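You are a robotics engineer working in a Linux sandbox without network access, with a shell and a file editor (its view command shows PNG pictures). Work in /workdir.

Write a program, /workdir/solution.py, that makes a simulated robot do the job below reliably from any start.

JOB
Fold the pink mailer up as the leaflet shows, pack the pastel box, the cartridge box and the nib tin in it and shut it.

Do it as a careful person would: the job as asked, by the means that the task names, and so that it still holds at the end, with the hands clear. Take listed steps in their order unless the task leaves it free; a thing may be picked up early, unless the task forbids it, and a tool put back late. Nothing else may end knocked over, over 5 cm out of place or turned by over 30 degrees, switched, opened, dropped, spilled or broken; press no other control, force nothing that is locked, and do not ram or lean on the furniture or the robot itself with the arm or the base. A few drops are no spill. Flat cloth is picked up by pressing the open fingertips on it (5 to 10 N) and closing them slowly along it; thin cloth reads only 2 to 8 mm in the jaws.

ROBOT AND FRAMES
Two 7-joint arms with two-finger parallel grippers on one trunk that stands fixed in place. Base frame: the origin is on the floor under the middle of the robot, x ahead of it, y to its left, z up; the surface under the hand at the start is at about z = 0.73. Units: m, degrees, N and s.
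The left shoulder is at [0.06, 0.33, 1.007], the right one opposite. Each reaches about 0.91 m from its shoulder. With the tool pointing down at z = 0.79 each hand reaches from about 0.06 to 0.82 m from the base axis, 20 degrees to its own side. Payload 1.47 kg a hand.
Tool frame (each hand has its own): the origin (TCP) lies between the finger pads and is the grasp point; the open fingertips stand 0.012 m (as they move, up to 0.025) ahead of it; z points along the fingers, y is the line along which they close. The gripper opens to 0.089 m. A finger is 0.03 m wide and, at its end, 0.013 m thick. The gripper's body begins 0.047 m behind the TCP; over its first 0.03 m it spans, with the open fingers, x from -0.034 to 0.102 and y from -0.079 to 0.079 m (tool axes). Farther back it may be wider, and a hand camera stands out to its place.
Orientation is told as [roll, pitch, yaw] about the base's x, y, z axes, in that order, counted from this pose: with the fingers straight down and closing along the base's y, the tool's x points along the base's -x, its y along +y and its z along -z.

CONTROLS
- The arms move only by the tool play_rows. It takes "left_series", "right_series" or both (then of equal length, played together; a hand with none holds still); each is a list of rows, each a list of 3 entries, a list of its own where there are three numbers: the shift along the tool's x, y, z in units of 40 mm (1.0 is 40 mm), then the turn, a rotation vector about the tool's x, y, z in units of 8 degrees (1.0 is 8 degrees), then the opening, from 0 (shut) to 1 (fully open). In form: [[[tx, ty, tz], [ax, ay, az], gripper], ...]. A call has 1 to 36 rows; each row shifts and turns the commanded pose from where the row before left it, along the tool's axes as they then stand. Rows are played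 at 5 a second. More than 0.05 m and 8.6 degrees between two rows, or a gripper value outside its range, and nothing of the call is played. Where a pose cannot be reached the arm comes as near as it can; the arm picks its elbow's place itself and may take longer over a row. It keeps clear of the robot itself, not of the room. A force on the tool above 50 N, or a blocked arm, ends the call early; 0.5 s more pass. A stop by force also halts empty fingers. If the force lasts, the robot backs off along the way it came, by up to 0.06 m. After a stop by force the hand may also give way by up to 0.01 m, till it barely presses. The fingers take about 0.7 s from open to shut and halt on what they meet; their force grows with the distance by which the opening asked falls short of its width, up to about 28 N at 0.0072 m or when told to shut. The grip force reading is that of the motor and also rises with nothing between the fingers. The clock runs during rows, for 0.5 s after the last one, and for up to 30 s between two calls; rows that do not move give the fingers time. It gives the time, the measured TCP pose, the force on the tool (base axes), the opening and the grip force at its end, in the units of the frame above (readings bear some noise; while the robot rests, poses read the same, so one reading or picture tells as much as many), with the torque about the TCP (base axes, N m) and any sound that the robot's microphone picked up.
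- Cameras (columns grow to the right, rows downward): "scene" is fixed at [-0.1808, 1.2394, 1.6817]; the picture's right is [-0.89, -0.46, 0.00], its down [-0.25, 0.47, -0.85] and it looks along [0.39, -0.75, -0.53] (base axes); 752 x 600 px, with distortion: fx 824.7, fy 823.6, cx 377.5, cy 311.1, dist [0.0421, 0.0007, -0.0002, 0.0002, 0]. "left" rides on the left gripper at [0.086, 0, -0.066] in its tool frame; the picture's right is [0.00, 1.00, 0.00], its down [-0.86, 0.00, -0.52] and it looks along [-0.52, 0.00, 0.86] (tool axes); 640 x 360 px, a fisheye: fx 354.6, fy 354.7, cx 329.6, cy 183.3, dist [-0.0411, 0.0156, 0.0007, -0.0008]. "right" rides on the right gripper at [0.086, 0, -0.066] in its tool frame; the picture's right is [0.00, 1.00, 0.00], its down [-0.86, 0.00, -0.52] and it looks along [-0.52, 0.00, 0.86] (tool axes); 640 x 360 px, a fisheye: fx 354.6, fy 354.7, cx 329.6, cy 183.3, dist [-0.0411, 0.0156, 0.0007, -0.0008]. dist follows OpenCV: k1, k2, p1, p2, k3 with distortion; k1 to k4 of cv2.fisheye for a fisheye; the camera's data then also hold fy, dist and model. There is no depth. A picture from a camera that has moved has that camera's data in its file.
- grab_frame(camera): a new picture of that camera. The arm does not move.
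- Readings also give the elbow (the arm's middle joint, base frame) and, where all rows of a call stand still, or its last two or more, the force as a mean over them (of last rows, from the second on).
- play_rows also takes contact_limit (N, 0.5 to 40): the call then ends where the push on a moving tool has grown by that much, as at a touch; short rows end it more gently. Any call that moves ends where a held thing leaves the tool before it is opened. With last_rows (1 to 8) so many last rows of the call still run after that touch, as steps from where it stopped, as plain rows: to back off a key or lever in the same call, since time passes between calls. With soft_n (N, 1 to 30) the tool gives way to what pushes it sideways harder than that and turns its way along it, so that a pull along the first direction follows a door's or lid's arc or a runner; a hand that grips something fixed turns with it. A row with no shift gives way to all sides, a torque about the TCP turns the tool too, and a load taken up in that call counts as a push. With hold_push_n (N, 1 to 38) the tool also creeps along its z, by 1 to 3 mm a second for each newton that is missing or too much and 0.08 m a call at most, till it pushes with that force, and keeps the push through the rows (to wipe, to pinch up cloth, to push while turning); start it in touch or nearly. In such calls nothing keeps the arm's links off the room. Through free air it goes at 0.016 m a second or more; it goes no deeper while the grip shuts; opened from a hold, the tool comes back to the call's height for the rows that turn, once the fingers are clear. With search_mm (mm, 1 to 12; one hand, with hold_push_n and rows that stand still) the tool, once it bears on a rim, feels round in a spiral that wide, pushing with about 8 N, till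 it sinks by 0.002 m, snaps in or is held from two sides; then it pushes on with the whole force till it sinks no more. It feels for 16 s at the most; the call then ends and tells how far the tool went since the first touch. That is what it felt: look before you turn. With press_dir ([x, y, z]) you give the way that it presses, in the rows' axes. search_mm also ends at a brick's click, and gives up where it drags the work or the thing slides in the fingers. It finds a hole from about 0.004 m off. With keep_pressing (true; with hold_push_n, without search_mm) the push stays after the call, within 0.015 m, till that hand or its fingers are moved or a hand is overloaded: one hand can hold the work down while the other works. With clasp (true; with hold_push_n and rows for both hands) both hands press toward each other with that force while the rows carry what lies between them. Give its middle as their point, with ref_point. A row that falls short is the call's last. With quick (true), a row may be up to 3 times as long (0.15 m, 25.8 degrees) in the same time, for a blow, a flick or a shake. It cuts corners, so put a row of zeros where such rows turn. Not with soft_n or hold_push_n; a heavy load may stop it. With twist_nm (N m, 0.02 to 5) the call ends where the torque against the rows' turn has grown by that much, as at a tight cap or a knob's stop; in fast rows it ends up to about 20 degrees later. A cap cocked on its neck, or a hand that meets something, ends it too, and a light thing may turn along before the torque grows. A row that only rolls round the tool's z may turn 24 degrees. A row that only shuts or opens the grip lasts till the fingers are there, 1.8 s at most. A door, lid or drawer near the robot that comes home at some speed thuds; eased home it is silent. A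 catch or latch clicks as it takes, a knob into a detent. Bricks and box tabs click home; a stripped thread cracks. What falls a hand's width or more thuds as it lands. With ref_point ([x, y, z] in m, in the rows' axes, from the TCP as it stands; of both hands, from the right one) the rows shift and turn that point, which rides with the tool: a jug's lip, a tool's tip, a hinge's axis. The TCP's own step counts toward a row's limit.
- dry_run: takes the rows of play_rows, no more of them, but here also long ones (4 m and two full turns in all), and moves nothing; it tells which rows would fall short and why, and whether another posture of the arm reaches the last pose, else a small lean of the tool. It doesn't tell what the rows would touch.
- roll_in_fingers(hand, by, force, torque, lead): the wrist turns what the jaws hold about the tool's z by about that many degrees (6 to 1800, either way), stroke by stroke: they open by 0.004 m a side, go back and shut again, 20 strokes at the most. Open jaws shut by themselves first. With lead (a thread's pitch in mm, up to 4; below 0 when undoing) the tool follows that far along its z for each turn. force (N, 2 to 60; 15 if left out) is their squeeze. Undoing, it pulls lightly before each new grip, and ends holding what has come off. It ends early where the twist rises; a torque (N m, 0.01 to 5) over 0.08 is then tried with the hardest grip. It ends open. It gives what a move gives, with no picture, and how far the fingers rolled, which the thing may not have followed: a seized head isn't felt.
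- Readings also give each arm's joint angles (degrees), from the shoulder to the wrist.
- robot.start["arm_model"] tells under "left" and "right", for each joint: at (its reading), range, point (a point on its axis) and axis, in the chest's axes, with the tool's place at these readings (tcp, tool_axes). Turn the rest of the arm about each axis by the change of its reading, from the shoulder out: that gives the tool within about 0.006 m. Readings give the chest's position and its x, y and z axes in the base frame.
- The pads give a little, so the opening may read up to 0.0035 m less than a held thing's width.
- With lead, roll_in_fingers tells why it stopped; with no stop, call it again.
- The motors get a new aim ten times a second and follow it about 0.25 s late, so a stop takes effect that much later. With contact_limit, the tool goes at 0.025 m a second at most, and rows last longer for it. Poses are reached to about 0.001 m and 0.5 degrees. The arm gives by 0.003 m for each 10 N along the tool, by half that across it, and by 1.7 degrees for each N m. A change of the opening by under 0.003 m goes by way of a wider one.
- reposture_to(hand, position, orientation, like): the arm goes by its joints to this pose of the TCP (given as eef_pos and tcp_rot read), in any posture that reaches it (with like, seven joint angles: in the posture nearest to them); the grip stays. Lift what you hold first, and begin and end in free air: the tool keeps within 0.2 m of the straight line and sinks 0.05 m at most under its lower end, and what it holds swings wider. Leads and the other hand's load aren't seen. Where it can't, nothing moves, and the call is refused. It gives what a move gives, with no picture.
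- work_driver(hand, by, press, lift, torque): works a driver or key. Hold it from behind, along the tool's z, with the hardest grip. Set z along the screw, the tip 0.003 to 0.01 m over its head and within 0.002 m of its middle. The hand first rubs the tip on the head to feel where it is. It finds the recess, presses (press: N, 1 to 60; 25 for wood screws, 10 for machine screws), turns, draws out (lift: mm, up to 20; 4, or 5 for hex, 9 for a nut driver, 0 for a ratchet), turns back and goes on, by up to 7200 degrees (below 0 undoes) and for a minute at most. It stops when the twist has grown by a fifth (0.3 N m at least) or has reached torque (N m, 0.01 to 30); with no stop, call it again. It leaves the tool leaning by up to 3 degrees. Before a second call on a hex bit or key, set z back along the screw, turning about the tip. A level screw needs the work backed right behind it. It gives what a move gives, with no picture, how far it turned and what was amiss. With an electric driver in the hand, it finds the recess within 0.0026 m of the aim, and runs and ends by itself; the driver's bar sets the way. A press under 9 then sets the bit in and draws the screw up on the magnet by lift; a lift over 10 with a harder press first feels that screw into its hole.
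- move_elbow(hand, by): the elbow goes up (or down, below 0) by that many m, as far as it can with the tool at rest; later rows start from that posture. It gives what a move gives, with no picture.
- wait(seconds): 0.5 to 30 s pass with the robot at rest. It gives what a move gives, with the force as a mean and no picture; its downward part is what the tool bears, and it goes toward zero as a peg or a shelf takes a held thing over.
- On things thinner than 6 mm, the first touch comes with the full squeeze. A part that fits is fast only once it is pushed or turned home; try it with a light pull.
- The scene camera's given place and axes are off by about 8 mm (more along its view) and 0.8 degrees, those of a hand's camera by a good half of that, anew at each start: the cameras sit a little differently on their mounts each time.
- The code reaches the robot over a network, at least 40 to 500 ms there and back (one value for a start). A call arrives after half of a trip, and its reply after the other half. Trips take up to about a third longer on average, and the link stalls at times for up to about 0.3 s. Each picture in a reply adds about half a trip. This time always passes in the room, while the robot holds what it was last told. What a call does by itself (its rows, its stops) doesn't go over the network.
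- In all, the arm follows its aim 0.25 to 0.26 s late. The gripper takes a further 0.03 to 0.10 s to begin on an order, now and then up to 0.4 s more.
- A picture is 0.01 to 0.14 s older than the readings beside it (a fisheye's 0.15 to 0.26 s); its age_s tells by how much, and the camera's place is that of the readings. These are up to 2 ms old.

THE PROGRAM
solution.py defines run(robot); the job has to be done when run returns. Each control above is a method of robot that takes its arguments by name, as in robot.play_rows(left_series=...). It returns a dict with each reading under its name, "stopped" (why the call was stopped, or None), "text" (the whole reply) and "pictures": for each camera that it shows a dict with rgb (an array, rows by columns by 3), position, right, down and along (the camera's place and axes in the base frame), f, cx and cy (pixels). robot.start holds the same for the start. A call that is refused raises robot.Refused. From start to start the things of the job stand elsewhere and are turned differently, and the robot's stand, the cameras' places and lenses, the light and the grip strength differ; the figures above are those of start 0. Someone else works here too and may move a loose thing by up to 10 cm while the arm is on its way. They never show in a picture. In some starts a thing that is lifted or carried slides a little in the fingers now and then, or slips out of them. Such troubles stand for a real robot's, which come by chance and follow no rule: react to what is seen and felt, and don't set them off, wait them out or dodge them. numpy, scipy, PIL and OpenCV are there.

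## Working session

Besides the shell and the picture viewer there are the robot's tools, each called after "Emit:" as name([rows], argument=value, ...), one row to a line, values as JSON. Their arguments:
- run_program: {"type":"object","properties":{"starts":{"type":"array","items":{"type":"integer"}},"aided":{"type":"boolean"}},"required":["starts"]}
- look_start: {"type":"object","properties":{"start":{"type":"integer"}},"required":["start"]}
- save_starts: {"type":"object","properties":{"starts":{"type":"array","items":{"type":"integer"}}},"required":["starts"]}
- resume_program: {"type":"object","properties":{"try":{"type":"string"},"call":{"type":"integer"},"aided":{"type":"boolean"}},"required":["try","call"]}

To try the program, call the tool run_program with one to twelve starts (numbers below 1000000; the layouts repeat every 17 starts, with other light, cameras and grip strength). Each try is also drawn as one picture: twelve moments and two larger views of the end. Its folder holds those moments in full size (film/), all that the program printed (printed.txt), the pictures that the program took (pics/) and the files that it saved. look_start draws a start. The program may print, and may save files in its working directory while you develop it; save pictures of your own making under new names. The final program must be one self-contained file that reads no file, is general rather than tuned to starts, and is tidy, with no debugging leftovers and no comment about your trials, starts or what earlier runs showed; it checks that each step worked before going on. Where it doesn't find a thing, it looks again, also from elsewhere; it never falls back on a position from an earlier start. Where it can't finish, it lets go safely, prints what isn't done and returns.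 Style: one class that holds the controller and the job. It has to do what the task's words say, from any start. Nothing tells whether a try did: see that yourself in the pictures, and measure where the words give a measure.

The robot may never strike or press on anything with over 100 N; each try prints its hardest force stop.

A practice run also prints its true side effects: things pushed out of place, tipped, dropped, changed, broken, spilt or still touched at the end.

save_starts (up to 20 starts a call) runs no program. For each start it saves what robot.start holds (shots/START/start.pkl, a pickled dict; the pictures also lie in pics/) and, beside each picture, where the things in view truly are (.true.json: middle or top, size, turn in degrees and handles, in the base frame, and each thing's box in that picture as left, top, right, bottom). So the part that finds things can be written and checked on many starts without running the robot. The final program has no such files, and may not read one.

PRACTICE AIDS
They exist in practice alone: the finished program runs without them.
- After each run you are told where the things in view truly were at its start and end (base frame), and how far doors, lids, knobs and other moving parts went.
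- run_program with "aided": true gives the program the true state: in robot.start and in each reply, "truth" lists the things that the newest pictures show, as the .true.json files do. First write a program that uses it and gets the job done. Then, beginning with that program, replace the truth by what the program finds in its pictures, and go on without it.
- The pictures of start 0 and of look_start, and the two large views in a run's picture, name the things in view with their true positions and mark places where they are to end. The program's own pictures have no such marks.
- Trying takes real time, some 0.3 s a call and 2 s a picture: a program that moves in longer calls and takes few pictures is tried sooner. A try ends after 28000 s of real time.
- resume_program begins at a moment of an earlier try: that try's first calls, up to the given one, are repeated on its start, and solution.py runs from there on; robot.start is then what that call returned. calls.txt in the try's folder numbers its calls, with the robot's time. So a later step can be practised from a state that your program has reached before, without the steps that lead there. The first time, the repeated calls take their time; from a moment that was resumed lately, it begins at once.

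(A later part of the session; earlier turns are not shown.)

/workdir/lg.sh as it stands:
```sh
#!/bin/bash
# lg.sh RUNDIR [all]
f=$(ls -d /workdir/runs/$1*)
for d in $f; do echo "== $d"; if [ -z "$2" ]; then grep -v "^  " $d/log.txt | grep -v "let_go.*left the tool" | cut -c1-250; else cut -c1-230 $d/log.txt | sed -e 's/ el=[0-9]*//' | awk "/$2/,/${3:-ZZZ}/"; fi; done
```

```bash
cd /workdir; sed -n 930,1384p job.py; cat dev.py
```

```text
        half = len(track) // 2
        outward = np.angle(track[half] - complex(*SHOULDER[hand][:2]), True)

        def awkward(flip):
            camera = np.degrees(yaws) + flip
            lens = track[1:] + 100 * np.exp(1j * np.radians(camera))
            crowded = (self.clearance(lens) < 10) & (cos(camera) > 0.3) | (lens.real < 200)
            return abs(wrap(camera[half] - outward)) + 200 * crowded.any()
        cameras = np.degrees(np.r_[yaws[0], yaws]) + min((0, 180), key=awkward)
        poses = [stance(self.table, (z.real, z.imag, 0), camera) for z, camera in zip(track, cameras)]
        self.fly(hand, shifted(poses[0], 20 * UP), 100, cameras[half] - cameras[0])
        if not self.move(hand, *self.land(hand, poses[0], 3)):
            self.press(hand, -UP, 6)
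            sunk = self.aim[hand].p - poses[0].p
            self.move(hand, *(shifted(pose, sunk, 6.5) for pose in poses[1:]))
        end = self.measured(hand)._replace(gap=0)
        reached = abs(track[1:] - flat(end.p)).argmin()
        spin = np.exp(1j * yaws[reached])
        away, origin = -6 * inward * spin, middles[reached] - BALANCE * spin
        self.move(hand, shifted(end, vec(away.real, away.imag, 1), 4), shifted(end, vec(away.real, away.imag, 25)))
        self.box = inner(self.table, origin.real, origin.imag, np.angle(spin, True))

    # Folding

    def half(self, hand):
        """The mailer's frame, mirrored so that +x is this hand's side."""
        return Frame(self.box.origin, self.box.axes @ np.diag([SIDE[hand], 1, 1]))

    def meet_edge(self, hand, pose, outward, newtons, height, on_table=True):
        """Brings a finger down beside a flat flap and leans it on the flap's edge; gives the aim's offset."""
        beside = shifted(pose, 8 * outward)
        self.fly(hand, shifted(beside, 20 * UP), height)
        self.move(hand, *self.land(hand, beside, 1), rest=2)
        self.move(hand, shifted(self.aim[hand], -6 * outward, 4), shifted(self.aim[hand], -11 * outward, 2), rest=2)
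        for _ in range(5):
            felt = self.force(hand)
            rise = np.clip((felt[2] - 2.5) / 6, -1, 1) * on_table
            advance = np.clip((newtons - felt @ outward) / 1.8, -3, 5)
            if abs(rise) < 0.35 and abs(advance) < 0.8:
                break
            self.move(hand, shifted(self.aim[hand], rise * UP - advance * outward, 2), rest=2)
        return (self.aim[hand].p - pose.p) @ outward, (self.aim[hand].p - pose.p)[2]

    def pin_floor(self, hand, x=46, y=-4, lean=(15, -5), gap=4):
        self.hold(hand, stance(self.half(hand), (x, y, CARD), 0, lean, gap, (15, 0)), 110)

    def let_go(self, hand):
        """Takes a pinning finger off the card and the hand out of the way."""
        pose = self.measured(hand)._replace(gap=self.aim[hand].gap)
        self.move(hand, shifted(pose, 3 * UP, 4), shifted(pose, -100 * pose.R[:, 2]))
        self.busy.discard(hand)

    def raise_front(self, hand):
        hinge = inner(self.half(hand), 30, -49, -90)

        def pad(angle, depth, length=55):
            lean = np.interp(angle, (20, 70), (8, 3))
            x, _, z = on_flap(angle, length, depth)
            return stance(hinge, (x, 0, z), 90, (lean, 0), OPEN, (OPEN / 2, 0), 14)
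        short, _ = self.meet_edge(hand, pad(0, 6), hinge.axes[:, 0], 5, 100, False)
        self.move(hand, *(pad(angle, 7, 55 + short) for angle in (3, 8, 15, 23, 32)), pad(45, 7, 55 + short / 2),
                  pad(58, 7), pad(70, 8), pad(80, 10), *(pad(angle, 11) for angle in range(90, 151, 10)),
                  shifted(pad(150, 11), hinge.axes @ vec(-2, 0, -5), 4))
        self.dwell(30)
        self.move(hand, *(pad(angle, 11) for angle in (135, 120, 105, 90)), pad(78, 5), shifted(pad(72, 0), 30 * UP))
        self.folds.update({'front wall': 90, 'left front ear': -18, 'right front ear': -18})

    def pinch_ear(self, hand):
        """Lifts a back ear by its edge and takes it between the fingers; tells whether it is there."""
        hinge = inner(self.half(hand), 85, 71, 0)

        def pad(angle, depth, gap=56, back=0, length=45):
            return stance(hinge, on_flap(angle, length, depth), 90, (gap / 16, back), gap, (gap / 2, 0), 14)
        short, low = self.meet_edge(hand, pad(0, CARD / 2), hinge.axes[:, 0], 7, 100)
        self.move(hand, *(pad(angle, CARD / 2 - low, length=45 + short) for angle in (1, 3, 6, 10, 15, 20, 26, 32, 39, 46)),
                  pad(58, 3, length=45 + short / 2), pad(70, 4), pad(80, 12), pad(88, 22, back=15), pad(88, 26, back=30))
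        grip = stance(hinge, (0, 0, 20), 90, (0, 30))
        self.move(hand, *(pad(88, 26, gap, 30) for gap in (40, 25, 12)), grip, rest=4)
        return self.measured(hand).gap > CARD / 2

    def crank_back(self, hand, *stops):
        """Turns the back wall by its pinched ear, through these angles of the wall and the ear."""
        hinge, crease = inner(self.half(hand), 85, 71, 0), inner(self.half(hand), 85, 49, 90)
        grip = stance(hinge, (0, 0, 20), 90, (0, 30))
        wall, ear = np.array(stops).T
        marks = np.r_[0, np.cumsum(np.hypot(np.diff(wall), np.diff(ear)))]
        self.move(hand, *(swung(swung(grip, hinge, np.interp(mark, marks, ear) - 90), crease, np.interp(mark, marks, wall))
                          for mark in np.linspace(0, marks[-1], int(marks[-1] // 7) + 2)[1:]), swing=7.5, rest=1)

    def release_ear(self, hand):
        loose = self.aim[hand]._replace(gap=30)
        clear = shifted(loose, -50 * loose.R[:, 2])
        self.move(hand, loose, loose, loose, clear, shifted(clear, self.half(hand).axes @ vec(70, 0, 190), 45))
        self.home(hand, stance(self.half(hand), (250, 0, 230), 0, gap=30))

    def slide_box(self, hand, goal):
        """Drags the box by its front wall to another place."""
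        def grip(frame, gap, z=22):
            return stance(frame, (30 * SIDE[hand], -49, z), 90 - 90 * SIDE[hand], gap=gap, step=14)
        self.fly(hand, shifted(grip(self.box, 50, 70), -6 * self.box.axes[:, 1]), 110)
        self.move(hand, grip(self.box, 50), grip(self.box, 20), grip(self.box, 0), rest=4)
        self.move(hand, grip(goal, 0), rest=2)
        self.move(hand, grip(goal, 44), grip(goal, 44), grip(goal, 44), grip(goal, 44, 90))
        self.box = goal

    def fold_back_ear(self, hand):
        """Swings a back ear in till it nearly lies on its wall."""
        def finger(x, y, z=24):
            return stance(self.half(hand), (x + 14, y, z), 0, (26, -27), step=14)
        self.fly(hand, finger(150, 92), 110)
        sweep = (122, 92), (120, 60), (114, 42), (105, 31), (93, 23), (80, 18), (68, 20), (59, 26), (56, 30)
        self.move(hand, *(finger(*stop) for stop in sweep))
        self.dwell(6)
        self.move(hand, finger(59, 21, 26), finger(68, 12, 30), finger(82, 6, 36), finger(104, 6, 44), finger(140, 0, 60))
        self.folds.update({hand + ' back ear': 84, 'back wall': 78})

    def fold_front_ear(self, hand):
        """Swings a front ear in with one finger, while the other backs its wall."""
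        half = self.half(hand)

        def jaws(x, inside, outside, z=22):
            return stance(half, (85 + x, -49 - (inside + outside) / 2, z), 0, gap=outside - inside, step=14)
        self.fly(hand, jaws(33, 47, 97, 50), 100)
        self.move(hand, *(jaws(*stop) for stop in ((33, 47, 97), (33, 5, 55), (31, -12, 38), (22, -24, 26), (5, -27, 23),
                                                   (-10, -24, 10), (-20, -17, 3), (-24, -10, 1))), rest=3)
        self.move(hand, *(jaws(*stop) for stop in ((-20, -19, 1), (-8, -26, 1), (8, -28, 2), (25, -28, 6), (50, -28, 10))))
        self.folds[hand + ' front ear'] = 90

    def raise_side(self, hand):
        """Stands the inner wall up by its edge, then lifts the outer wall by the fold between the two."""
        half = self.half(hand)
        top, foot, inward = inner(half, 146.5, -5, 0), inner(half, 88, -5, 0), -half.axes[:, 0]
        arc = (1, 3, 6, 10, 15, 20, 26, 32, 39, 46)

        def finger(hinge, spot, lean=0, step=12):
            return stance(hinge, spot, 0, (lean, 0), 0, (-15, 0), step)
        short, low = self.meet_edge(hand, finger(top, on_flap(0, 59, CARD / 2)), -inward, 9, 110)
        self.move(hand, *(finger(top, on_flap(angle, 59 + short, CARD / 2 - low)) for angle in arc),
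                  *(finger(top, on_flap(*stop)) for stop in ((58, 56, 4), (70, 57, 14), (80, 57, 30))),
                  finger(foot, (68, 0, 8)), finger(foot, (68, 0, low + 1), step=2.5), finger(foot, (59, 0, low + 1), step=3), rest=1)
        self.press(hand, inward, 10, 0.45, 6)
        reach = (foot.origin - tip(self.aim[hand])) @ inward - 15
        self.move(hand, *(finger(foot, on_flap(angle, reach, CARD / 2 - low)) for angle in arc),
                  *(finger(foot, on_flap(*stop)) for stop in ((56, 55, 4), (66, 56, 7), (76, 56, 10), (84, 56, 12))), rest=1)
        self.move(hand, finger(half, (165, -5, 42), step=20), finger(half, (215, -15, 110), step=40))
        self.folds.update({hand + ' outer wall': 40, hand + ' wall top': 12, hand + ' inner wall': 68})

    def square_back(self, hand):
        """Pushes the back wall inward, by the lid's top, till its ears stand on the floor."""
        def behind(y, z):
            return stance(self.half(hand), (0, y, z), 0, part=(0, -12), step=14)
        self.fly(hand, behind(112, 215), 215)
        self.move(hand, behind(112, 180), behind(26, 180), rest=8)
        self.move(hand, behind(80, 180), behind(80, 215))
        self.fly(hand, stance(self.half(hand), (170, -20, 215), 0), 215)
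        self.folds.update({'back wall': 88, 'lid': 1})

    def unclamp(self, hand):
        pose = self.measured(hand)._replace(gap=24)
        self.move(hand, pose._replace(gap=0, step=4), pose, pose, pose, shifted(pose, 70 * UP),
                  shifted(pose, self.half(hand).axes @ vec(110, 0, 100), 40))
        self.busy.discard(hand)

    def jaws(self, hand, x, y, z, gap, lean=0, step=10):
        """The slanted jaws over a side wall, told by the inner fingertip."""
        half = self.half(hand)
        pose = stance(half, (x, y, z), 90, (0, -np.interp(lean, (0, 20), (42, 36))), gap, (-gap / 2, 0))
        return swung(pose, Frame(point(half, x, y, z), half.axes), -lean, step)

    def astride(self, hand, z, gap, step=10):
        return self.jaws(hand, 85.5 - gap / 2, 28, z, gap, step=step)

    def roll_side(self, hand):
        """Sweeps the inner wall over with one finger, while the other comes down behind the outer wall."""
        self.fly(hand, self.jaws(hand, 180, 4, 76, 54, 32), 110)
        sweep = ((140, 4, 76, 54, 32), (112, 4, 84, 54, 32), (68, 4, 86, 54, 32), (53, 4, 72, 50, 22), (50, 6, 56, 45, 10),
                 (51, 12, 46, 40))
        self.move(hand, *(self.jaws(hand, *stop) for stop in sweep), rest=1)

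    def latch_side(self, hand):
        """Squeezes both walls upright, then presses on the fold with the palm till the tab snaps into its slot."""
        half = self.half(hand)
        self.roll_side(hand)
        self.move(hand, *(self.jaws(hand, 91 - gap, 28, 29, gap) for gap in (29, 24, 20, 16)), self.astride(hand, 29, 11),
                  self.astride(hand, 29, 2), rest=3)
        self.move(hand, *[self.astride(hand, 29, 8.5)] * 3)
        clicks = self.clicks
        for z in (13, 10, 7, 4, 2, 0):
            self.move(hand, self.jaws(hand, 80, 28, z, 8.5, step=2.5), rest=1)
            if self.clicks > clicks or self.force(hand)[2] > 40:
                break
        self.move(hand, self.astride(hand, 22, 24), self.astride(hand, 30, 24), self.jaws(hand, 74, -10, 105, 24, step=25),
                  self.jaws(hand, 180, -20, 200, 24, step=45))
        self.home(hand, stance(half, (250, 0, 230), 0, gap=24))
        self.folds.update(zip((hand + ' outer wall', hand + ' wall top', hand + ' inner wall'),
                              (90, 83, 97) if self.clicks > clicks else (55, 37, 73)))

    def hold_side(self, hand):
        """Holds the box by a finished side wall."""
        self.busy.add(hand)
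        def jaws(z, gap, step=14):
            return stance(self.half(hand), (84.5, -22, z), -90, (0, -14), gap, step=step)
        self.fly(hand, shifted(jaws(100, 34), 110 * self.half(hand).axes[:, 0]), 110)
        self.move(hand, jaws(80, 34, 35), jaws(30, 34), jaws(30, 20), jaws(30, 0), rest=3)
        self.move(hand, jaws(28, 0, 2))
        require(abs(self.measured(hand).gap - 9.5) < 3, f'the {hand} wall is not in the fingers')

    def lid(self, hand):
        """The frame of the standing lid: z runs up from the foot of the back wall, y points out of its back."""
        half = self.half(hand)
        return Frame(point(half, 0, 49, CARD / 2), half.axes @ turn((1, 0, 0), -self.lid_lean))

    def from_side(self, hand, camera):
        """Lays the tool over, beside the lid."""
        self.home(hand, stance(self.half(hand), (240, 40, 230), camera))
        self.move(hand, stance(self.lid(hand), (170, 0, 180), camera, (78, 0), 44), swing=12, quick=True)

    def fold_tuck(self, hand):
        """Rolls the tuck flap over by its side edge: not far, since its spring is what holds the lid shut."""
        lid = self.lid(hand)
        crease = Frame(point(lid, 0, CARD / 2, 149.5), lid.axes[:, [2, 0, 1]] * (1, 1, -1))

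        def jaws(x, gap, angle):
            return swung(stance(lid, (x, 0, 176.5), 0, (78, 0), gap), crease, angle)
        self.move(hand, jaws(54, 44, 0), jaws(54, 20, 0), jaws(54, 0, 0), rest=3)
        require(self.measured(hand).gap > CARD / 2, 'the tuck flap is not in the fingers')
        self.move(hand, *(jaws(54, 0, angle) for angle in range(7, 113, 7)), swing=7.5, rest=1)
        self.move(hand, jaws(54, 0, 70), *[jaws(54, 24, 62)] * 2, jaws(135, 24, 62), swing=7.5)
        self.move(hand, *(stance(lid, (170, 0, 170), camera, (78, 0), 24, step=40) for camera in (0, 90, 180)), swing=20, quick=True)
        self.folds['tuck'] = 58

    def fold_wing(self, hand):
        """Sweeps a wing round with the front finger, then squeezes it flat against the lid."""
        lid = self.lid(hand)

        def jaws(x, y, gap=0, z=96):
            return stance(lid, (77.3 + x, y + 7 + gap / 2, z), 180, (78, 0), gap, step=10)
        sweep = ((33, -15), (29, -35), (20, -40), (10, -40), (8, -40, 20), (8, -40, 38), (-8, -40, 38), (-22, -34, 30), (-30, -26, 21),
                 (-30, -16, 10), (-30, -8.3))
        for _ in range(3):
            self.move(hand, jaws(90, 10)._replace(step=25), jaws(34, 10)._replace(step=25))
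            self.move(hand, *(jaws(*stop) for stop in sweep), rest=7)
            doubled = self.measured(hand).gap > 1.7 * CARD
            self.move(hand, jaws(-28, -24, 20), jaws(-10, -36, 32), jaws(30, -36, 32), jaws(90, -36, 32, 130)._replace(step=25))
            if doubled:
                self.folds[hand + ' wing'] = 94
                return
        raise RuntimeError(f'the {hand} wing would not fold')

    def stand_up(self, hand):
        self.move(hand, stance(self.lid(hand), (190, 0, 200), 180, (78, 0), self.aim[hand].gap))
< truncated lines 252-282 >
... y, z), 0, (-3, -14), 62, (0, -31), step)
        self.move(hand, jaws(90, -8, 62, 5, 4), front(-72, 60, 10), front(-70, 47, 6), front(-50.5, 47, 4), rest=1)
        self.move(hand, front(-62, 52, 6), front(-62, 130, 25))
        self.folds.update({'lid': 90, 'tuck': 88, 'front wall': 89, 'back wall': 90})

    # The job

    def attempt(self, hand, action, crease, least, y=-70, remedy=None):
        """Repeats a fold till the pictures show its crease at the least angle or more."""
        for again in range(3):
            if again and remedy:
                remedy(hand)
            action(hand)
            self.locate(hand, [crease], y)
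            if self.folds[crease] >= least:
                return
        raise RuntimeError(f'the {crease} would not stay folded')

    def bring_box(self, x):
        goal = inner(self.table, x, self.bench.imag, -90)
        for _ in range(3):
            if np.linalg.norm(goal.origin - self.box.origin) < 25 and abs(wrap(azimuth(self.box.axes[:, 0]) + 90)) < 5:
                return
            self.slide_box('right', goal)
            self.locate('right')
        raise RuntimeError('the mailer could not be slid to where the hands have room')

    def prepare(self):
        for tries in range(4):
            self.survey()
            foot, rim = self.leaflet_foot()
            if rim.real.max() < 8:
                break
            require(tries < 3, 'the blank is caught under the leaflet')
            self.free_blank(foot, rim)
        self.choose_site()
        self.clear_site()
        self.place_blank()
        self.calibrate(self.site, 220)
        for hand in HANDS:
            if self.splayed(hand, 40):
                self.make_way(hand)

    def fold_front(self):
        self.locate('right')
        self.pin_floor('left', 59, 25, (24, 5), 12)
        self.locate('right')
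        self.attempt('right', self.raise_front, 'front wall', 78)
        self.let_go('left')
        self.locate('left')
        self.bring_box(min(self.bench.real, self.edge + 160))

    def fold_back(self):
        self.pin_floor('left', 59, 25, (24, 5), 12)
        for tries in range(3):
            self.locate('right')
            if self.pinch_ear('right'):
                break
            self.release_ear('right')
            require(tries < 2, 'the back wall could not be taken by its ear')
        self.let_go('left')
        self.hold('left', stance(self.half('left'), (172, 0, CARD), 0, (12, 0)), 110)
        self.crank_back('right', (0, 90), (45, 90), (70, 50), (85, 0), (100, -22), (125, -32), (157, -37))
        self.dwell(28)
        self.crank_back('right', (157, -37), (125, -30), (100, -12), (94, -5))
        self.release_ear('right')
        self.folds.update({'back wall': 88, 'lid': 0, 'right back ear': -6, 'left back ear': -18})
        self.locate('right', ['back wall'])
        require(self.folds['back wall'] > 70, 'the back wall would not stay up')
        self.let_go('left')
        self.locate('left')
        self.bring_box(self.bench.real)

    def fold_ears(self, hand):
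        self.pin_floor(OTHER[hand])
        self.locate(hand)
        self.attempt(hand, self.fold_back_ear, hand + ' back ear', 65)
        self.attempt(hand, self.fold_front_ear, hand + ' front ear', 65, 40)
        if hand == 'right':
            self.let_go('left')
            self.locate('left')

    def fold_side(self, hand):
        if hand == 'left':
            self.square_back(hand)
        else:
            self.pin_floor('left')
        self.locate(hand)
        self.attempt(hand, self.raise_side, hand + ' outer wall', 22)
        self.attempt(hand, self.latch_side, hand + ' outer wall', 78, remedy=self.square_back)
        self.let_go(OTHER[hand])
        self.locate(OTHER[hand])

    def fold_lid_flaps(self):
        for hand in HANDS:
            self.hold_side(OTHER[hand])
            self.locate(hand)
            self.from_side(hand, 0 if hand == 'left' else 180)
            if hand == 'left':
                self.fold_tuck(hand)
            self.fold_wing(hand)
            self.unclamp(OTHER[hand])
            self.stand_up(hand)
            self.locate(hand)

    def pack_thing(self, name, x, rise):
        """Sets a thing into the mailer; gives from where to where it reaches across it."""
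        self.locate('left')
        for _ in range(6):
            self.reckon_room(name)
            frame, grip, _ = self.packing_grip(name)
            if not self.pick('left', name, frame, grip, 185):
                continue
            self.stow(name, grip, x, rise)
            span = self.packed_at(name)
            if span is not None:
                del self.things[name]
                return span
            self.things[name] = self.seek(name, flat(point(self.box, -200, 0, 0)))
        raise RuntimeError(f'the {name} could not be packed')

    def pack_aside(self, name, entry, goal):
        """Packs a thing and slides it outward till its inner side is at the goal; gives where that side is."""
        span, inner_side = self.pack_thing(name, entry, 0.5), int(goal < 0)
        for _ in range(4):
            self.shove(name, span[inner_side], goal)
            span = self.packed_at(name)
            require(span is not None, f'the {name} is no longer to be seen in the mailer')
            if (goal - span[inner_side]) * np.sign(goal) < 3.5:
                return span[inner_side]
        raise RuntimeError(f'the {name} would not slide aside')

    def pack(self):
        self.pin_side('right')
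        sides = self.pack_aside('pastel box', -14, -19.5), self.pack_aside('cartridge box', 23, 27)
        self.pack_thing('nib tin', np.mean(sides), 13.5)

    def shut(self):
        self.locate('left')
        self.shut_lid('left')
        self.let_go('right')
        self.locate('right', ['lid'])
        require(self.folds['lid'] > 75, 'the lid would not stay shut')

    def steps(self):
        return [('laying the blank out', self.prepare), ('the front wall', self.fold_front), ('the back wall', self.fold_back),
                ('the right ears', self.fold_ears, 'right'), ('the left ears', self.fold_ears, 'left'),
                ('the left wall', self.fold_side, 'left'), ('the right wall', self.fold_side, 'right'),
                ('the tuck flap and wings', self.fold_lid_flaps), ('packing', self.pack), ('shutting the lid', self.shut)]

    def withdraw(self):
        """Sets down what is held, opens the fingers and draws both hands back."""
        for hand in HANDS:
            if self.load.pop(hand, None):
                self.move(hand, shifted(self.aim[hand], -140 * UP, 5), contact_limit=5)
            pose = self.measured(hand)
            pose = pose._replace(gap=min(OPEN, pose.gap + 14))
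            if tip(pose)[2] < self.table.origin[2] + 200:
                self.move(hand, pose, pose, shifted(pose, -100 * pose.R[:, 2], 15))

    def work(self):
        steps = self.steps()
        for number, (_, step, *arguments) in enumerate(steps):
            try:
                step(*arguments)
            except (RuntimeError, self.robot.Refused) as trouble:
                self.withdraw()
                print(f'Stopped: {trouble}. Not done: {", ".join(step[0] for step in steps[number:])}.')
                return
        print('The mailer is folded, packed and shut.')


def run(robot):
    MailerJob(robot).work()
import os,sys,pickle,time,traceback
from job import *
np.set_printoptions(precision=1,suppress=True,linewidth=200)
PIV={'front wall':(0,-49),'back wall':(0,49),'right outer wall':(88,0),'left outer wall':(-88,0)}
FLATPIV={'lid':((0,104),['back wall']),'tuck':((0,198.5),['back wall','lid']),'right inner wall':((150,0),['right outer wall']),'left inner wall':((-150,0),['left outer wall'])}
def pl(b): return np.r_[b.origin[:2],azimuth(b.axes[:,0])]
def ab(k): return ''.join(w[0] for w in k.split()) if 'wing' not in k else k[0]+'wi'
def tidy(T): return {t['name'].replace('pink mailer ','').replace('lid wing','wing').replace('tuck flap','tuck'):t for t in T}
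def true_box(t):
    m=t.get('pink mailer')
    if not m: return None
    A=[(0,0)];Bp=[m['centre'][:2]]
    for k,v in PIV.items():
        if k in t: A.append(v); Bp.append(t[k]['pivot'][:2])
    for k,(v,pre) in FLATPIV.items():
        if k in t and all(p in t and abs(t[p]['now'])<4 for p in pre): A.append(v); Bp.append(t[k]['pivot'][:2])
    A=np.array(A,float); Bp=1000*np.array(Bp); a=A-A.mean(0); b=Bp-Bp.mean(0)
    y0=np.radians(m['yaw']); W=2*60**2
    yaw=np.degrees(np.arctan2((a[:,0]*b[:,1]-a[:,1]*b[:,0]).sum()+W*np.sin(y0),(a*b).sum()+W*np.cos(y0)))
    return Frame(vec(*(Bp.mean(0)-turn(UP,yaw)[:2,:2]@A.mean(0)),730),turn(UP,yaw))
def caller():
    f=sys._getframe(2); n=[]
    while f and len(n)<3:
        if f.f_code.co_name not in ('send','move','run','attempt','<module>','<listcomp>','<genexpr>','go','locate','snap','picture') and 'job' in f.f_code.co_filename: n.append('%s:%d'%(f.f_code.co_name,f.f_lineno))
        f=f.f_back
    return '<'.join(n[:2])
class Spy:
    def __init__(s,robot): s.r=robot; s.n=0; s.start=robot.start; s.Refused=robot.Refused; s.last=None
    def __getattr__(s,k):
        def call(**kw):
            s.n+=1; s.last=getattr(s.r,k)(**kw); return s.last
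        return call
class Dev(MailerJob):
    OVERRIDE=True; FINE=True
    def __init__(s,robot):
        if 'left_eef_pos' not in robot.start: robot.start=robot.wait(seconds=0.5)
        super().__init__(Spy(robot)); s.stage=0; s.truth={}; s.looks=[]; s.wall=time.time()
        best=None
        for f in os.listdir('/workdir/aims'):
            if not f.startswith('k'): continue
            v=np.array(f[1:-4].split('_'),float)
            d=np.abs(v[1:]-s.key()[1:]).max()+abs(v[0]-s.key()[0])*0.3
            if d<3 and (best is None or d<best[0]): best=(d,f)
        if best and s.reply['time']>0:
            s.__dict__.update(pickle.load(open('/workdir/aims/'+best[1],'rb'))); s.robot.n=s.calls; print('restored %.1f'%best[0],s.stage)
    def key(s): return np.r_[s.reply['time'],[1000*v for h in HANDS for v in s.reply[h+'_eef_pos']]]
    def say(s,*a): print(*a,file=open('log.txt','a'))
    def mark(s,tag):
        s.reply=s.robot.wait(seconds=0.5); s.calls=s.robot.n
        pickle.dump({k:v for k,v in s.__dict__.items() if k not in('robot','reply','looks','wall','debug','room')},open('/workdir/aims/k'+'_'.join('%.1f'%v for v in s.key())+'.pkl','wb'))
        s.say('MARK',tag,'call',s.robot.n,'t',s.reply['time'],'wall %.0f'%(time.time()-s.wall))
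    def log(s,h,trouble=None):
        notes=' '.join(l for l in s.reply['text'].split('\n') if l and not l.startswith(('time','left_','right_','chest','left joints','right joints','stops so far')))
        c=caller()
        if trouble or 'sound' in notes or 'click' in notes or 'heard' in notes: s.say('! ',s.robot.n,h,c,notes[:200])
        m=s.measured(h); a=s.aim[h]; F=s.box or s.table
        s.say(f'  {s.robot.n} {h[0]} t={s.reply["time"]:.0f} {c} tip={(tip(m)-F.origin)@F.axes} err={(m.p-a.p)@F.axes} F={s.force(h)@F.axes} gap={m.gap:.1f} q={[round(v) for v in s.reply[h+"_joint angles"]]} el={1000*s.reply[h+"_elbow"][2]:.0f} oF={s.force(OTHER[h])@F.axes}')
    def send(s,h,path,**kw):
        if s.FINE and 'shut_lid' in caller() and 'fly' not in caller() and len(path)>4:
            for k in range(0,len(path),4):
                t=super().send(h,path[k:k+4],**kw); s.log(h,t)
                if t:
                    s.reply['text']=re.sub(r'row (\d+)',lambda m:'row %d'%(int(m[1])+k),s.reply['text']); return t
                if 'shut_lid' in caller() and tip(s.aim[h])[2]<730+125: s.peek('lid',('right',))
            return t
        t=super().send(h,path,**kw); s.log(h,t); return t
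    def home(s,h,p): super().home(h,p); s.log(h)
    def picture(s,h):
        p=super().picture(h); s.truth=tidy(s.robot.last.get('truth',[]))
        s.looks.append(dict(n=s.robot.n,hand=h,box=s.box,folds=dict(s.folds),mount=s.mount,wood=dict(s.wood),truth=s.truth,by=caller(),things=dict(s.things)))
        pickle.dump(s.looks,open('looks.pkl','wb')); return p
    def peek(s,tag,cams=('scene',)):
        t={}
        for c in cams: t.update(tidy(s.robot.grab_frame(camera=c).get('truth',[])))
        b=true_box(t); m=t.get('pink mailer',{})
        for k,pan in (('back wall','lid'),):
            if k not in t and pan in t and b: v=(1000*vec(*t[pan]['pivot'])-b.origin)@b.axes; t[k]={'now':np.degrees(np.arctan2(v[2]-1.3,v[1]-49))}
        l='PEEK %d %s %s tilt %s '%(s.robot.n,tag,b and pl(b),m.get('tilt'))+' '.join('%s=%.0f'%(ab(k),t[k]['now']) for k in PANELS if abs(t.get(k,{}).get('now',0))>2)
        s.say(l)
    def fit(s,sittings,*a,**kw):
        q=super().fit(sittings,*a,**kw); t=true_box(s.truth)
        e=np.r_[(s.box.origin-t.origin)@t.axes[:,:2],wrap(pl(s.box)[2]-pl(t)[2])] if t else None
        ang=' '.join('%s=%s/%s'%(ab(k),'%.0f'%s.folds[k] if k in s.folds else '','%.0f'%s.truth[k]['now'] if k in s.truth else '') for k in PANELS if k in s.folds or abs(s.truth.get(k,{}).get('now',0))>2)
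        s.say('SEE',s.robot.n,sittings[-1][1][-1].hand[0],caller(),pl(s.box),'err',e,'q=%.2f/%.1f'%q,ang)
        return q
    def locate(s,h,*a,**kw):
        try: super().locate(h,*a,**kw)
        except RuntimeError:
            if not(s.OVERRIDE and s.truth): raise
            s.say('!  LOST')
        t=true_box(s.truth)
        if s.OVERRIDE and t:
            if np.linalg.norm(s.box.origin-t.origin)>4 or abs(wrap(pl(s.box)[2]-pl(t)[2]))>2.5: s.say('!  OVERRIDE'); s.box=t
            for k,v in s.truth.items():
                if k in s.folds and abs(s.folds[k]-v['now'])>18: s.say('!  FOLD',k,round(s.folds[k]),v['now']); s.folds[k]=v['now']
    def set_down(s,h,frame,size,grip,rise):
        t=tidy(s.robot.grab_frame(camera=h).get('truth',[]))
        for k in THINGS:
            if THINGS[k]==size and k in t:
                m=s.measured(h); want=s.grip_pose(frame,size,grip,size[1]-12)
                s.say('INHAND',s.robot.n,k,'off',((1000*vec(*t[k]['centre'])-m.p)@m.R-(point(frame,0,0,size[2]/2)-want.p)@want.R),'yaw',round(wrap(2*(t[k]['yaw']-azimuth(frame.axes[:,0])))/2),'tilt',t[k]['tilt'])
        super().set_down(h,frame,size,grip,rise)
    def find_thing(s,pictures,name,*a):
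        f=super().find_thing(pictures,name,*a); t=s.truth.get(name)
        s.say('THING',s.robot.n,name,caller(),f and pl(f),'%.2f'%s.debug,t and (t['centre'],t['yaw'],t['tilt'])); return f
    def push_blank(s,*a):
        super().push_blank(*a); s.say('PUSH',a,pl(s.box))
    def go(s,until=99):
        S=s.steps()
        try:
            while s.stage<min(until,len(S)):
                _,f,*a=S[s.stage]; f(*a); s.stage+=1; s.mark('after %s %s'%(f.__name__,a))
            s.peek('end',('scene','right')); print('DONE',s.stage)
        except Exception as e:
            s.say('! ',traceback.format_exc()); print('FAILED',S[s.stage][0],repr(e)[:200]); s.robot.grab_frame(camera='scene')
```

```bash
cd /workdir; sed -n 1178,1216p job.py; for s in 41 47 59; do ./lg.sh 129_start$s | awk '/after fold_lid_flaps/,0'; done
```

```text
    def stand_up(self, hand):
        self.move(hand, stance(self.lid(hand), (190, 0, 200), 180, (78, 0), self.aim[hand].gap))
        self.home(hand, stance(self.half(hand), (250, 0, 230), 0))

    def pin_side(self, hand):
        """Holds the box down by the top of a side wall, clear of the lid's way."""
        self.hold(hand, stance(self.half(hand), (88.5, 0, 57.5), 0, (20, 0), 56, (-9, 0)), 190, 26)

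    def shut_lid(self, hand):
        """The back finger pushes the lid down; on the way the front one bends the tuck in past the front wall."""
        half = self.half(hand)

        def on_lid(angle, off=0):
            return complex(48, 56.3) + complex(52.5, -CARD / 2 - off) * np.exp(1j * np.radians(90 + angle))

        def jaws(angle, lean, gap, off=0, step=8):
            back = on_lid(angle, off)
            return stance(half, (25, back.real, back.imag), 0, (-3, -lean), gap, (0, gap / 2), step)

        def astride(angle, fold):
            span = (42 + complex(28, -CARD / 2) * np.exp(1j * np.radians(fold)) + CARD / 2 * 1j) * np.exp(1j * np.radians(angle - 90))
            return jaws(angle, np.angle(span, True), abs(span))
        start = jaws(-6, -20, 86, 14)
        self.fly(hand, shifted(start, -60 * start.R[:, 2]), 210)
        self.move(hand, start._replace(step=20), *(jaws(angle, -20, 86) for angle in (-4, 10, 24)), jaws(38, -27, 86),
                  jaws(52, -30, 86), jaws(52, -26, 62), rest=3)
        self.move(hand, *(astride(*stop) for stop in ((52, 58), (52, 72), (52, 86), (53, 100), (55, 108))), rest=2)
        self.move(hand, astride(62, 110), astride(70, 110), rest=1)
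        self.move(hand, jaws(71, 11, 50), jaws(76, 0, 58), jaws(84, -8, 62), jaws(90, -8, 62, step=4), rest=1)
        self.press(hand, -UP, 8)

        def front(y, z, step):
            return stance(half, (25, y, z), 0, (-3, -14), 62, (0, -31), step)
        self.move(hand, jaws(90, -8, 62, 5, 4), front(-72, 60, 10), front(-70, 47, 6), front(-50.5, 47, 4), rest=1)
        self.move(hand, front(-62, 52, 6), front(-62, 130, 25))
        self.folds.update({'lid': 90, 'tuck': 88, 'front wall': 89, 'back wall': 90})

    # The job
MARK after fold_lid_flaps [] call 302 t 764.8 wall 709
SEE 308 l pack_thing:1318<pack_aside:1334 [493.7 -24.9 -90. ] err [-0.6 -0.3 -0.1] q=0.92/0.3 fw=83/83 bw=83/87 l=7/-1 t=58/56 rfe=98/90 rbe=85/90 row=89/90 rwt=85/83 riw=97/96 rwi=92/94 lfe=94/ lbe=81/ low=89/ lwt=83/ liw=97/ lwi=97/94
THING 310 pastel box pick:709<pack_thing:1322 [573.5 250.5  90.3] 0.96 ([0.573, 0.252, 0.739], 90.0, 0)
INHAND 317 pastel box off [ 3.   0.8 -4. ] yaw 0 tilt 0
THING 323 pastel box packed_at:779<pack_thing:1325 [496.2 -10.    0.1] 0.93 ([0.494, -0.01, 0.742], -180.0, 0)
THING 331 pastel box packed_at:779<pack_aside:1337 [495.8  23.9   4.1] 0.89 ([0.494, 0.023, 0.742], -179.0, 0)
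SEE 333 l pack_thing:1318<pack_aside:1334 [494.9 -24.6 -89.7] err [-0.2 -0.1 -0.5] q=0.94/0.3 fw=83/83 bw=83/86 l=6/-1 t=58/56 rfe=98/90 rbe=85/90 row=89/90 rwt=85/83 riw=97/96 rwi=90/94 lfe=93/ lbe=79/ low=89/ lwt=83/ liw=97/ lwi=97/94
THING 335 cartridge box pick:709<pack_thing:1322 [674.2 254.5  90.3] 0.98 ([0.674, 0.255, 0.738], 90.0, 0)
INHAND 342 cartridge box off [ 0.7  0.  -3. ] yaw 1 tilt 0
THING 349 cartridge box packed_at:779<pack_thing:1325 [494.9 -48.1   0.5] 0.94 ([0.493, -0.048, 0.741], -180.0, 0)
THING 358 cartridge box packed_at:779<pack_aside:1337 [495.6 -75.6   0.4] 0.87 ([0.494, -0.075, 0.741], -178.0, 0)
SEE 362 l pack_thing:1318<pack:1346 [495.6 -24.4 -89.5] err [-0.3 -0.3 -0.2] q=0.95/0.3 fw=83/83 bw=82/86 l=6/-1 t=58/56 rfe=99/90 rbe=85/90 row=88/90 rwt=86/83 riw=97/96 rwi=93/94 lfe=93/ lbe=80/ low=89/ lwt=83/ liw=97/ lwi=98/94
THING 364 nib tin pick:709<pack_thing:1322 [586.9 349.1  89.8] 0.89 ([0.586, 0.352, 0.738], -90.0, 0)
INHAND 371 nib tin off [ 2.1  0.2 -2.1] yaw -1 tilt 0
THING 378 nib tin packed_at:779<pack_thing:1325 [493.9 -29.6   1. ] 0.87 ([0.49, -0.03, 0.741], 1.0, 0)
MARK after pack [] call 379 t 912.5 wall 925
SEE 383 l shut:1349 [495.7 -23.8 -89.5] err [-0.5 -0.2 -0.4] q=0.95/0.3 fw=83/83 bw=82/86 l=5/-1 t=58/56 rfe=98/90 rbe=85/90 row=88/90 rwt=86/83 riw=97/96 rwi=94/94 lfe=94/ lbe=80/ low=89/ lwt=83/ liw=97/ lwi=98/94
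PEEK 386 lid [495.8 -24.3 -89. ] tilt 0 bw=86 t=56 rfe=90 rbe=90 row=90 rwt=83 riw=96 rwi=94 lwt=79 lwi=94
PEEK 388 lid [495.8 -24.  -89.1] tilt 0 bw=91 l=12 t=56 rfe=90 rbe=90 row=90 rwt=83 riw=96 rwi=94 lwt=79 liw=100 lwi=94
PEEK 390 lid [495.9 -24.1 -89.1] tilt 0 fw=83 bw=92 l=39 t=56 rfe=90 rbe=90 row=90 rwt=83 riw=96 rwi=94 lwt=79 lwi=94
PEEK 392 lid [494.8 -23.9 -88.4] tilt 0 fw=83 bw=92 l=48 t=56 rfe=90 rbe=90 row=90 rwt=83 riw=96 rwi=94 lwt=79 lwi=94
PEEK 394 lid [494.8 -23.9 -88.4] tilt 0 fw=83 bw=92 l=48 t=56 rfe=90 rbe=90 row=90 rwt=83 riw=96 rwi=94 lwt=79 lwi=94
PEEK 396 lid [494.8 -23.9 -88.4] tilt 0 fw=83 bw=92 l=52 t=84 rfe=90 rbe=90 row=90 rwt=83 riw=96 rwi=94 lwt=79 lwi=94
PEEK 398 lid [494.8 -23.9 -88.4] tilt 0 fw=83 bw=91 l=56 t=106 rfe=90 rbe=90 row=90 rwt=83 riw=96 rwi=94 lwt=79 lwi=94
PEEK 400 lid [495.3 -24.  -88.6] tilt 0 fw=83 bw=90 l=72 t=104 rfe=90 rbe=90 row=90 rwt=83 riw=96 rwi=94 lwt=79 lwi=94
PEEK 402 lid [495.3 -24.  -88.6] tilt 0 fw=83 bw=89 l=72 t=104 rfe=90 rbe=90 row=90 rwt=83 riw=96 rwi=94 lwt=79 lwi=94
PEEK 404 lid [495.3 -24.  -88.6] tilt 0 fw=83 bw=91 l=69 t=98 rfe=90 rbe=90 row=90 rwt=83 riw=96 rwi=94 lwt=79 lwi=94
PEEK 406 lid [495.3 -24.  -88.6] tilt 0 fw=83 bw=91 l=77 t=97 rfe=90 rbe=90 row=90 rwt=83 riw=96 rwi=94 lwt=79 lwi=94
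PEEK 408 lid [495.3 -24.  -88.6] tilt 0 fw=83 bw=91 l=77 t=97 rfe=90 rbe=90 row=90 rwt=83 riw=96 rwi=94 lwt=79 lwi=94
PEEK 410 lid [495.3 -24.  -88.6] tilt 0 fw=83 bw=91 l=76 t=97 rfe=90 rbe=90 row=90 rwt=83 riw=96 rwi=94 lwt=79 lwi=95
PEEK 412 lid [495.3 -24.  -88.6] tilt 0 fw=83 bw=91 l=76 t=97 rfe=90 rbe=90 row=90 rwt=83 riw=96 rwi=94 lwt=79 lwi=95
PEEK 414 lid [495.3 -24.  -88.6] tilt 0 fw=84 bw=91 l=77 t=98 rfe=90 rbe=90 row=90 rwt=83 riw=96 rwi=94 lwt=79 lwi=95
PEEK 416 lid [495.3 -24.  -88.6] tilt 0 fw=91 bw=91 l=76 t=101 rfe=90 rbe=90 row=90 rwt=83 riw=96 rwi=94 lwt=79 lwi=95
!  417 left shut_lid:1213<shut:1350 stopped in row 3 (left hand): the held thing left the tool; the commanded pose is now the measured one
PEEK 420 lid [495.3 -24.  -88.6] tilt 0 fw=91 bw=91 l=76 t=101 rfe=90 rbe=90 row=90 rwt=83 riw=96 rwi=94 lwt=79 lwi=95
SEE 425 r shut:1352 [495.5 -23.5 -89.2] err [ 0.5  0.6 -0.3] q=0.96/0.3 fw=89/91 bw=91/91 l=77/76 t=88/101 rfe=94/ rbe=85/ row=90/ rwt=82/83 riw=97/ rwi=94/94 lfe=98/89 lbe=86/ low=87/90 lwt=83/79 liw=97/100 lwi=98/94
MARK after shut [] call 426 t 962.6 wall 1013
PEEK 428 end [494.9 -23.  -88.9] tilt 0 fw=91 bw=91 l=76 t=101 rwt=83 riw=96 rwi=94 lfe=89 low=90 lwt=79 lwi=94
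MARK after fold_lid_flaps [] call 302 t 750.9 wall 720
SEE 308 l pack_thing:1318<pack_aside:1334 [489.  -76.8 -91.2] err [-0.4 -0.1 -0.4] q=0.94/0.3 fw=84/83 bw=89/88 l=-4/-1 t=50/56 rfe=96/90 rbe=86/90 row=88/90 rwt=85/83 riw=97/96 rwi=89/95 lfe=95/ lbe=83/ low=88/ lwt=83/ liw=97/ lwi=99/94
THING 310 pastel box pick:709<pack_thing:1322 [709.2 212.2  90. ] 0.97 ([0.709, 0.213, 0.739], -90.0, 0)
!  312 left pick:716<pack_thing:1322 stopped in row 4 (left hand): the force on the tool changed by as much as was asked; the commanded pose now lies on the row's line, as far along as the tool got
THING 316 pastel box pick:709<pack_thing:1322 [780.8 205.7  92.8] 0.91 ([0.779, 0.208, 0.739], -90.0, 0)
!  317 left fly:388<pick:709 left hand out of reach, approached as far as the arm can: row 6 (row 6: the arm is stretched; short by 0.022 m and 5.0 degrees)
THING 318 pastel box pick:709<pack_thing:1322 [779.3 205.8  89.8] 0.96 ([0.779, 0.208, 0.739], -90.0, 0)
!  320 left pick:716<pack_thing:1322 stopped in row 3 (left hand): the force on the tool changed by as much as was asked; the commanded pose now lies on the row's line, as far along as the tool got
!  323 left fly:388<pick:709 left hand out of reach, approached as far as the arm can: row 7 (row 7: the arm is stretched; short by 0.017 m and 4.0 degrees)
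THING 324 pastel box pick:709<pack_thing:1322 [779.3 205.6  89.7] 0.95 ([0.779, 0.208, 0.739], -90.0, 0)
!  326 left pick:716<pack_thing:1322 stopped in row 4 (left hand): the force on the tool changed by as much as was asked; the commanded pose now lies on the row's line, as far along as the tool got
!  329 left fly:388<pick:709 left hand out of reach, approached as far as the arm can: row 7 (row 7: the arm is stretched; short by 0.019 m and 4.0 degrees)
THING 330 pastel box pick:709<pack_thing:1322 [779.2 206.   90. ] 0.95 ([0.779, 0.208, 0.739], -90.0, 0)
INHAND 337 pastel box off [ 2.9  0.8 -0.9] yaw 0 tilt 11
!  340 left set_down:728<stow:768 stopped in row 6 (left hand): the force on the tool changed by as much as was asked; the commanded pose now lies on the row's line, as far along as the tool got
THING 345 pastel box packed_at:779<pack_thing:1325 [487.8 -63.3  -0.7] 0.95 ([0.487, -0.063, 0.742], -1.0, 0)
THING 353 pastel box packed_at:779<pack_aside:1337 [488.8 -28.4   5.7] 0.94 ([0.488, -0.029, 0.742], 4.0, 0)
SEE 357 l pack_thing:1318<pack_aside:1334 [493.4 -57.2 -92.5] err [-0.8 -0.2 -0.3] q=0.95/0.3 fw=87/87 bw=85/88 l=3/-1 t=58/55 rfe=99/89 rbe=86/89 row=87/90 rwt=87/82 riw=97/98 rwi=95/94 lfe=95/ lbe=82/ low=88/ lwt=83/ liw=97/ lwi=99/94
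THING 359 cartridge box pick:709<pack_thing:1322 [698.5 125.2  90.5] 0.97 ([0.698, 0.125, 0.738], -89.0, 0)
INHAND 366 cartridge box off [ 0.2  0.9 -2.5] yaw 0 tilt 0
!  368 left set_down:728<stow:768 stopped in row 5 (left hand): the force on the tool changed by as much as was asked; the commanded pose now lies on the row's line, as far along as the tool got
THING 373 cartridge box packed_at:779<pack_thing:1325 [489.6 -79.2  -1.5] 0.94 ([0.488, -0.08, 0.741], -2.0, 0)
THING 382 cartridge box packed_at:779<pack_aside:1337 [492.8 -93.6   0.8] 0.93 ([0.491, -0.094, 0.741], 2.0, 0)
THING 390 cartridge box packed_at:779<pack_aside:1337 [493.2 -97.6   2.1] 0.91 ([0.492, -0.097, 0.741], 5.0, 0)
THING 399 cartridge box packed_at:779<pack_aside:1337 [ 493.4 -100.5    1.1] 0.90 ([0.492, -0.1, 0.741], 4.0, 0)
THING 408 cartridge box packed_at:779<pack_aside:1337 [ 493.9 -100.7    1.4] 0.91 ([0.492, -0.1, 0.741], 4.0, 0)
!  Traceback (most recent call last):
RuntimeError: the cartridge box would not slide aside

MARK after fold_lid_flaps [] call 287 t 739.2 wall 718
SEE 293 l pack_thing:1318<pack_aside:1334 [487.  -21.9 -88.4] err [-1.6  0.  -0.3] q=0.93/0.4 fw=83/83 bw=83/87 l=7/-1 t=58/56 rfe=96/90 rbe=86/90 row=88/90 rwt=86/84 riw=97/96 rwi=94/95 lfe=93/ lbe=81/ low=89/ lwt=83/ liw=97/ lwi=98/95
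THING 295 pastel box pick:709<pack_thing:1322 [516.9 266.2  90.4] 0.97 ([0.517, 0.267, 0.739], 90.0, 0)
INHAND 302 pastel box off [ 2.1  0.4 -3.1] yaw 0 tilt 0
THING 309 pastel box packed_at:779<pack_thing:1325 [487.7  -7.1   2. ] 0.90 ([0.486, -0.009, 0.742], -178.0, 0)
THING 318 pastel box packed_at:779<pack_aside:1337 [485.6  26.9   7.5] 0.89 ([0.484, 0.025, 0.742], -174.0, 0)
SEE 320 l pack_thing:1318<pack_aside:1334 [488.1 -22.  -88.3] err [-1.1 -0.8 -0.4] q=0.90/0.4 fw=84/83 bw=82/86 l=6/-1 t=58/56 rfe=97/89 rbe=86/89 row=88/90 rwt=86/84 riw=97/96 rwi=94/95 lfe=93/ lbe=80/ low=88/ lwt=83/ liw=97/ lwi=98/94
THING 322 cartridge box pick:709<pack_thing:1322 [421.5 264.2  90.2] 0.96 ([0.422, 0.264, 0.738], -90.0, 0)
INHAND 329 cartridge box off [ 0.9  0.6 -1.6] yaw 0 tilt 0
THING 336 cartridge box packed_at:779<pack_thing:1325 [486.1 -43.7   0.2] 0.92 ([0.484, -0.045, 0.741], 2.0, 0)
THING 345 cartridge box packed_at:779<pack_aside:1337 None 0.60 ([0.485, -0.072, 0.741], -3.0, 0)
!  Traceback (most recent call last):
RuntimeError: the cartridge box is no longer to be seen in the mailer
```

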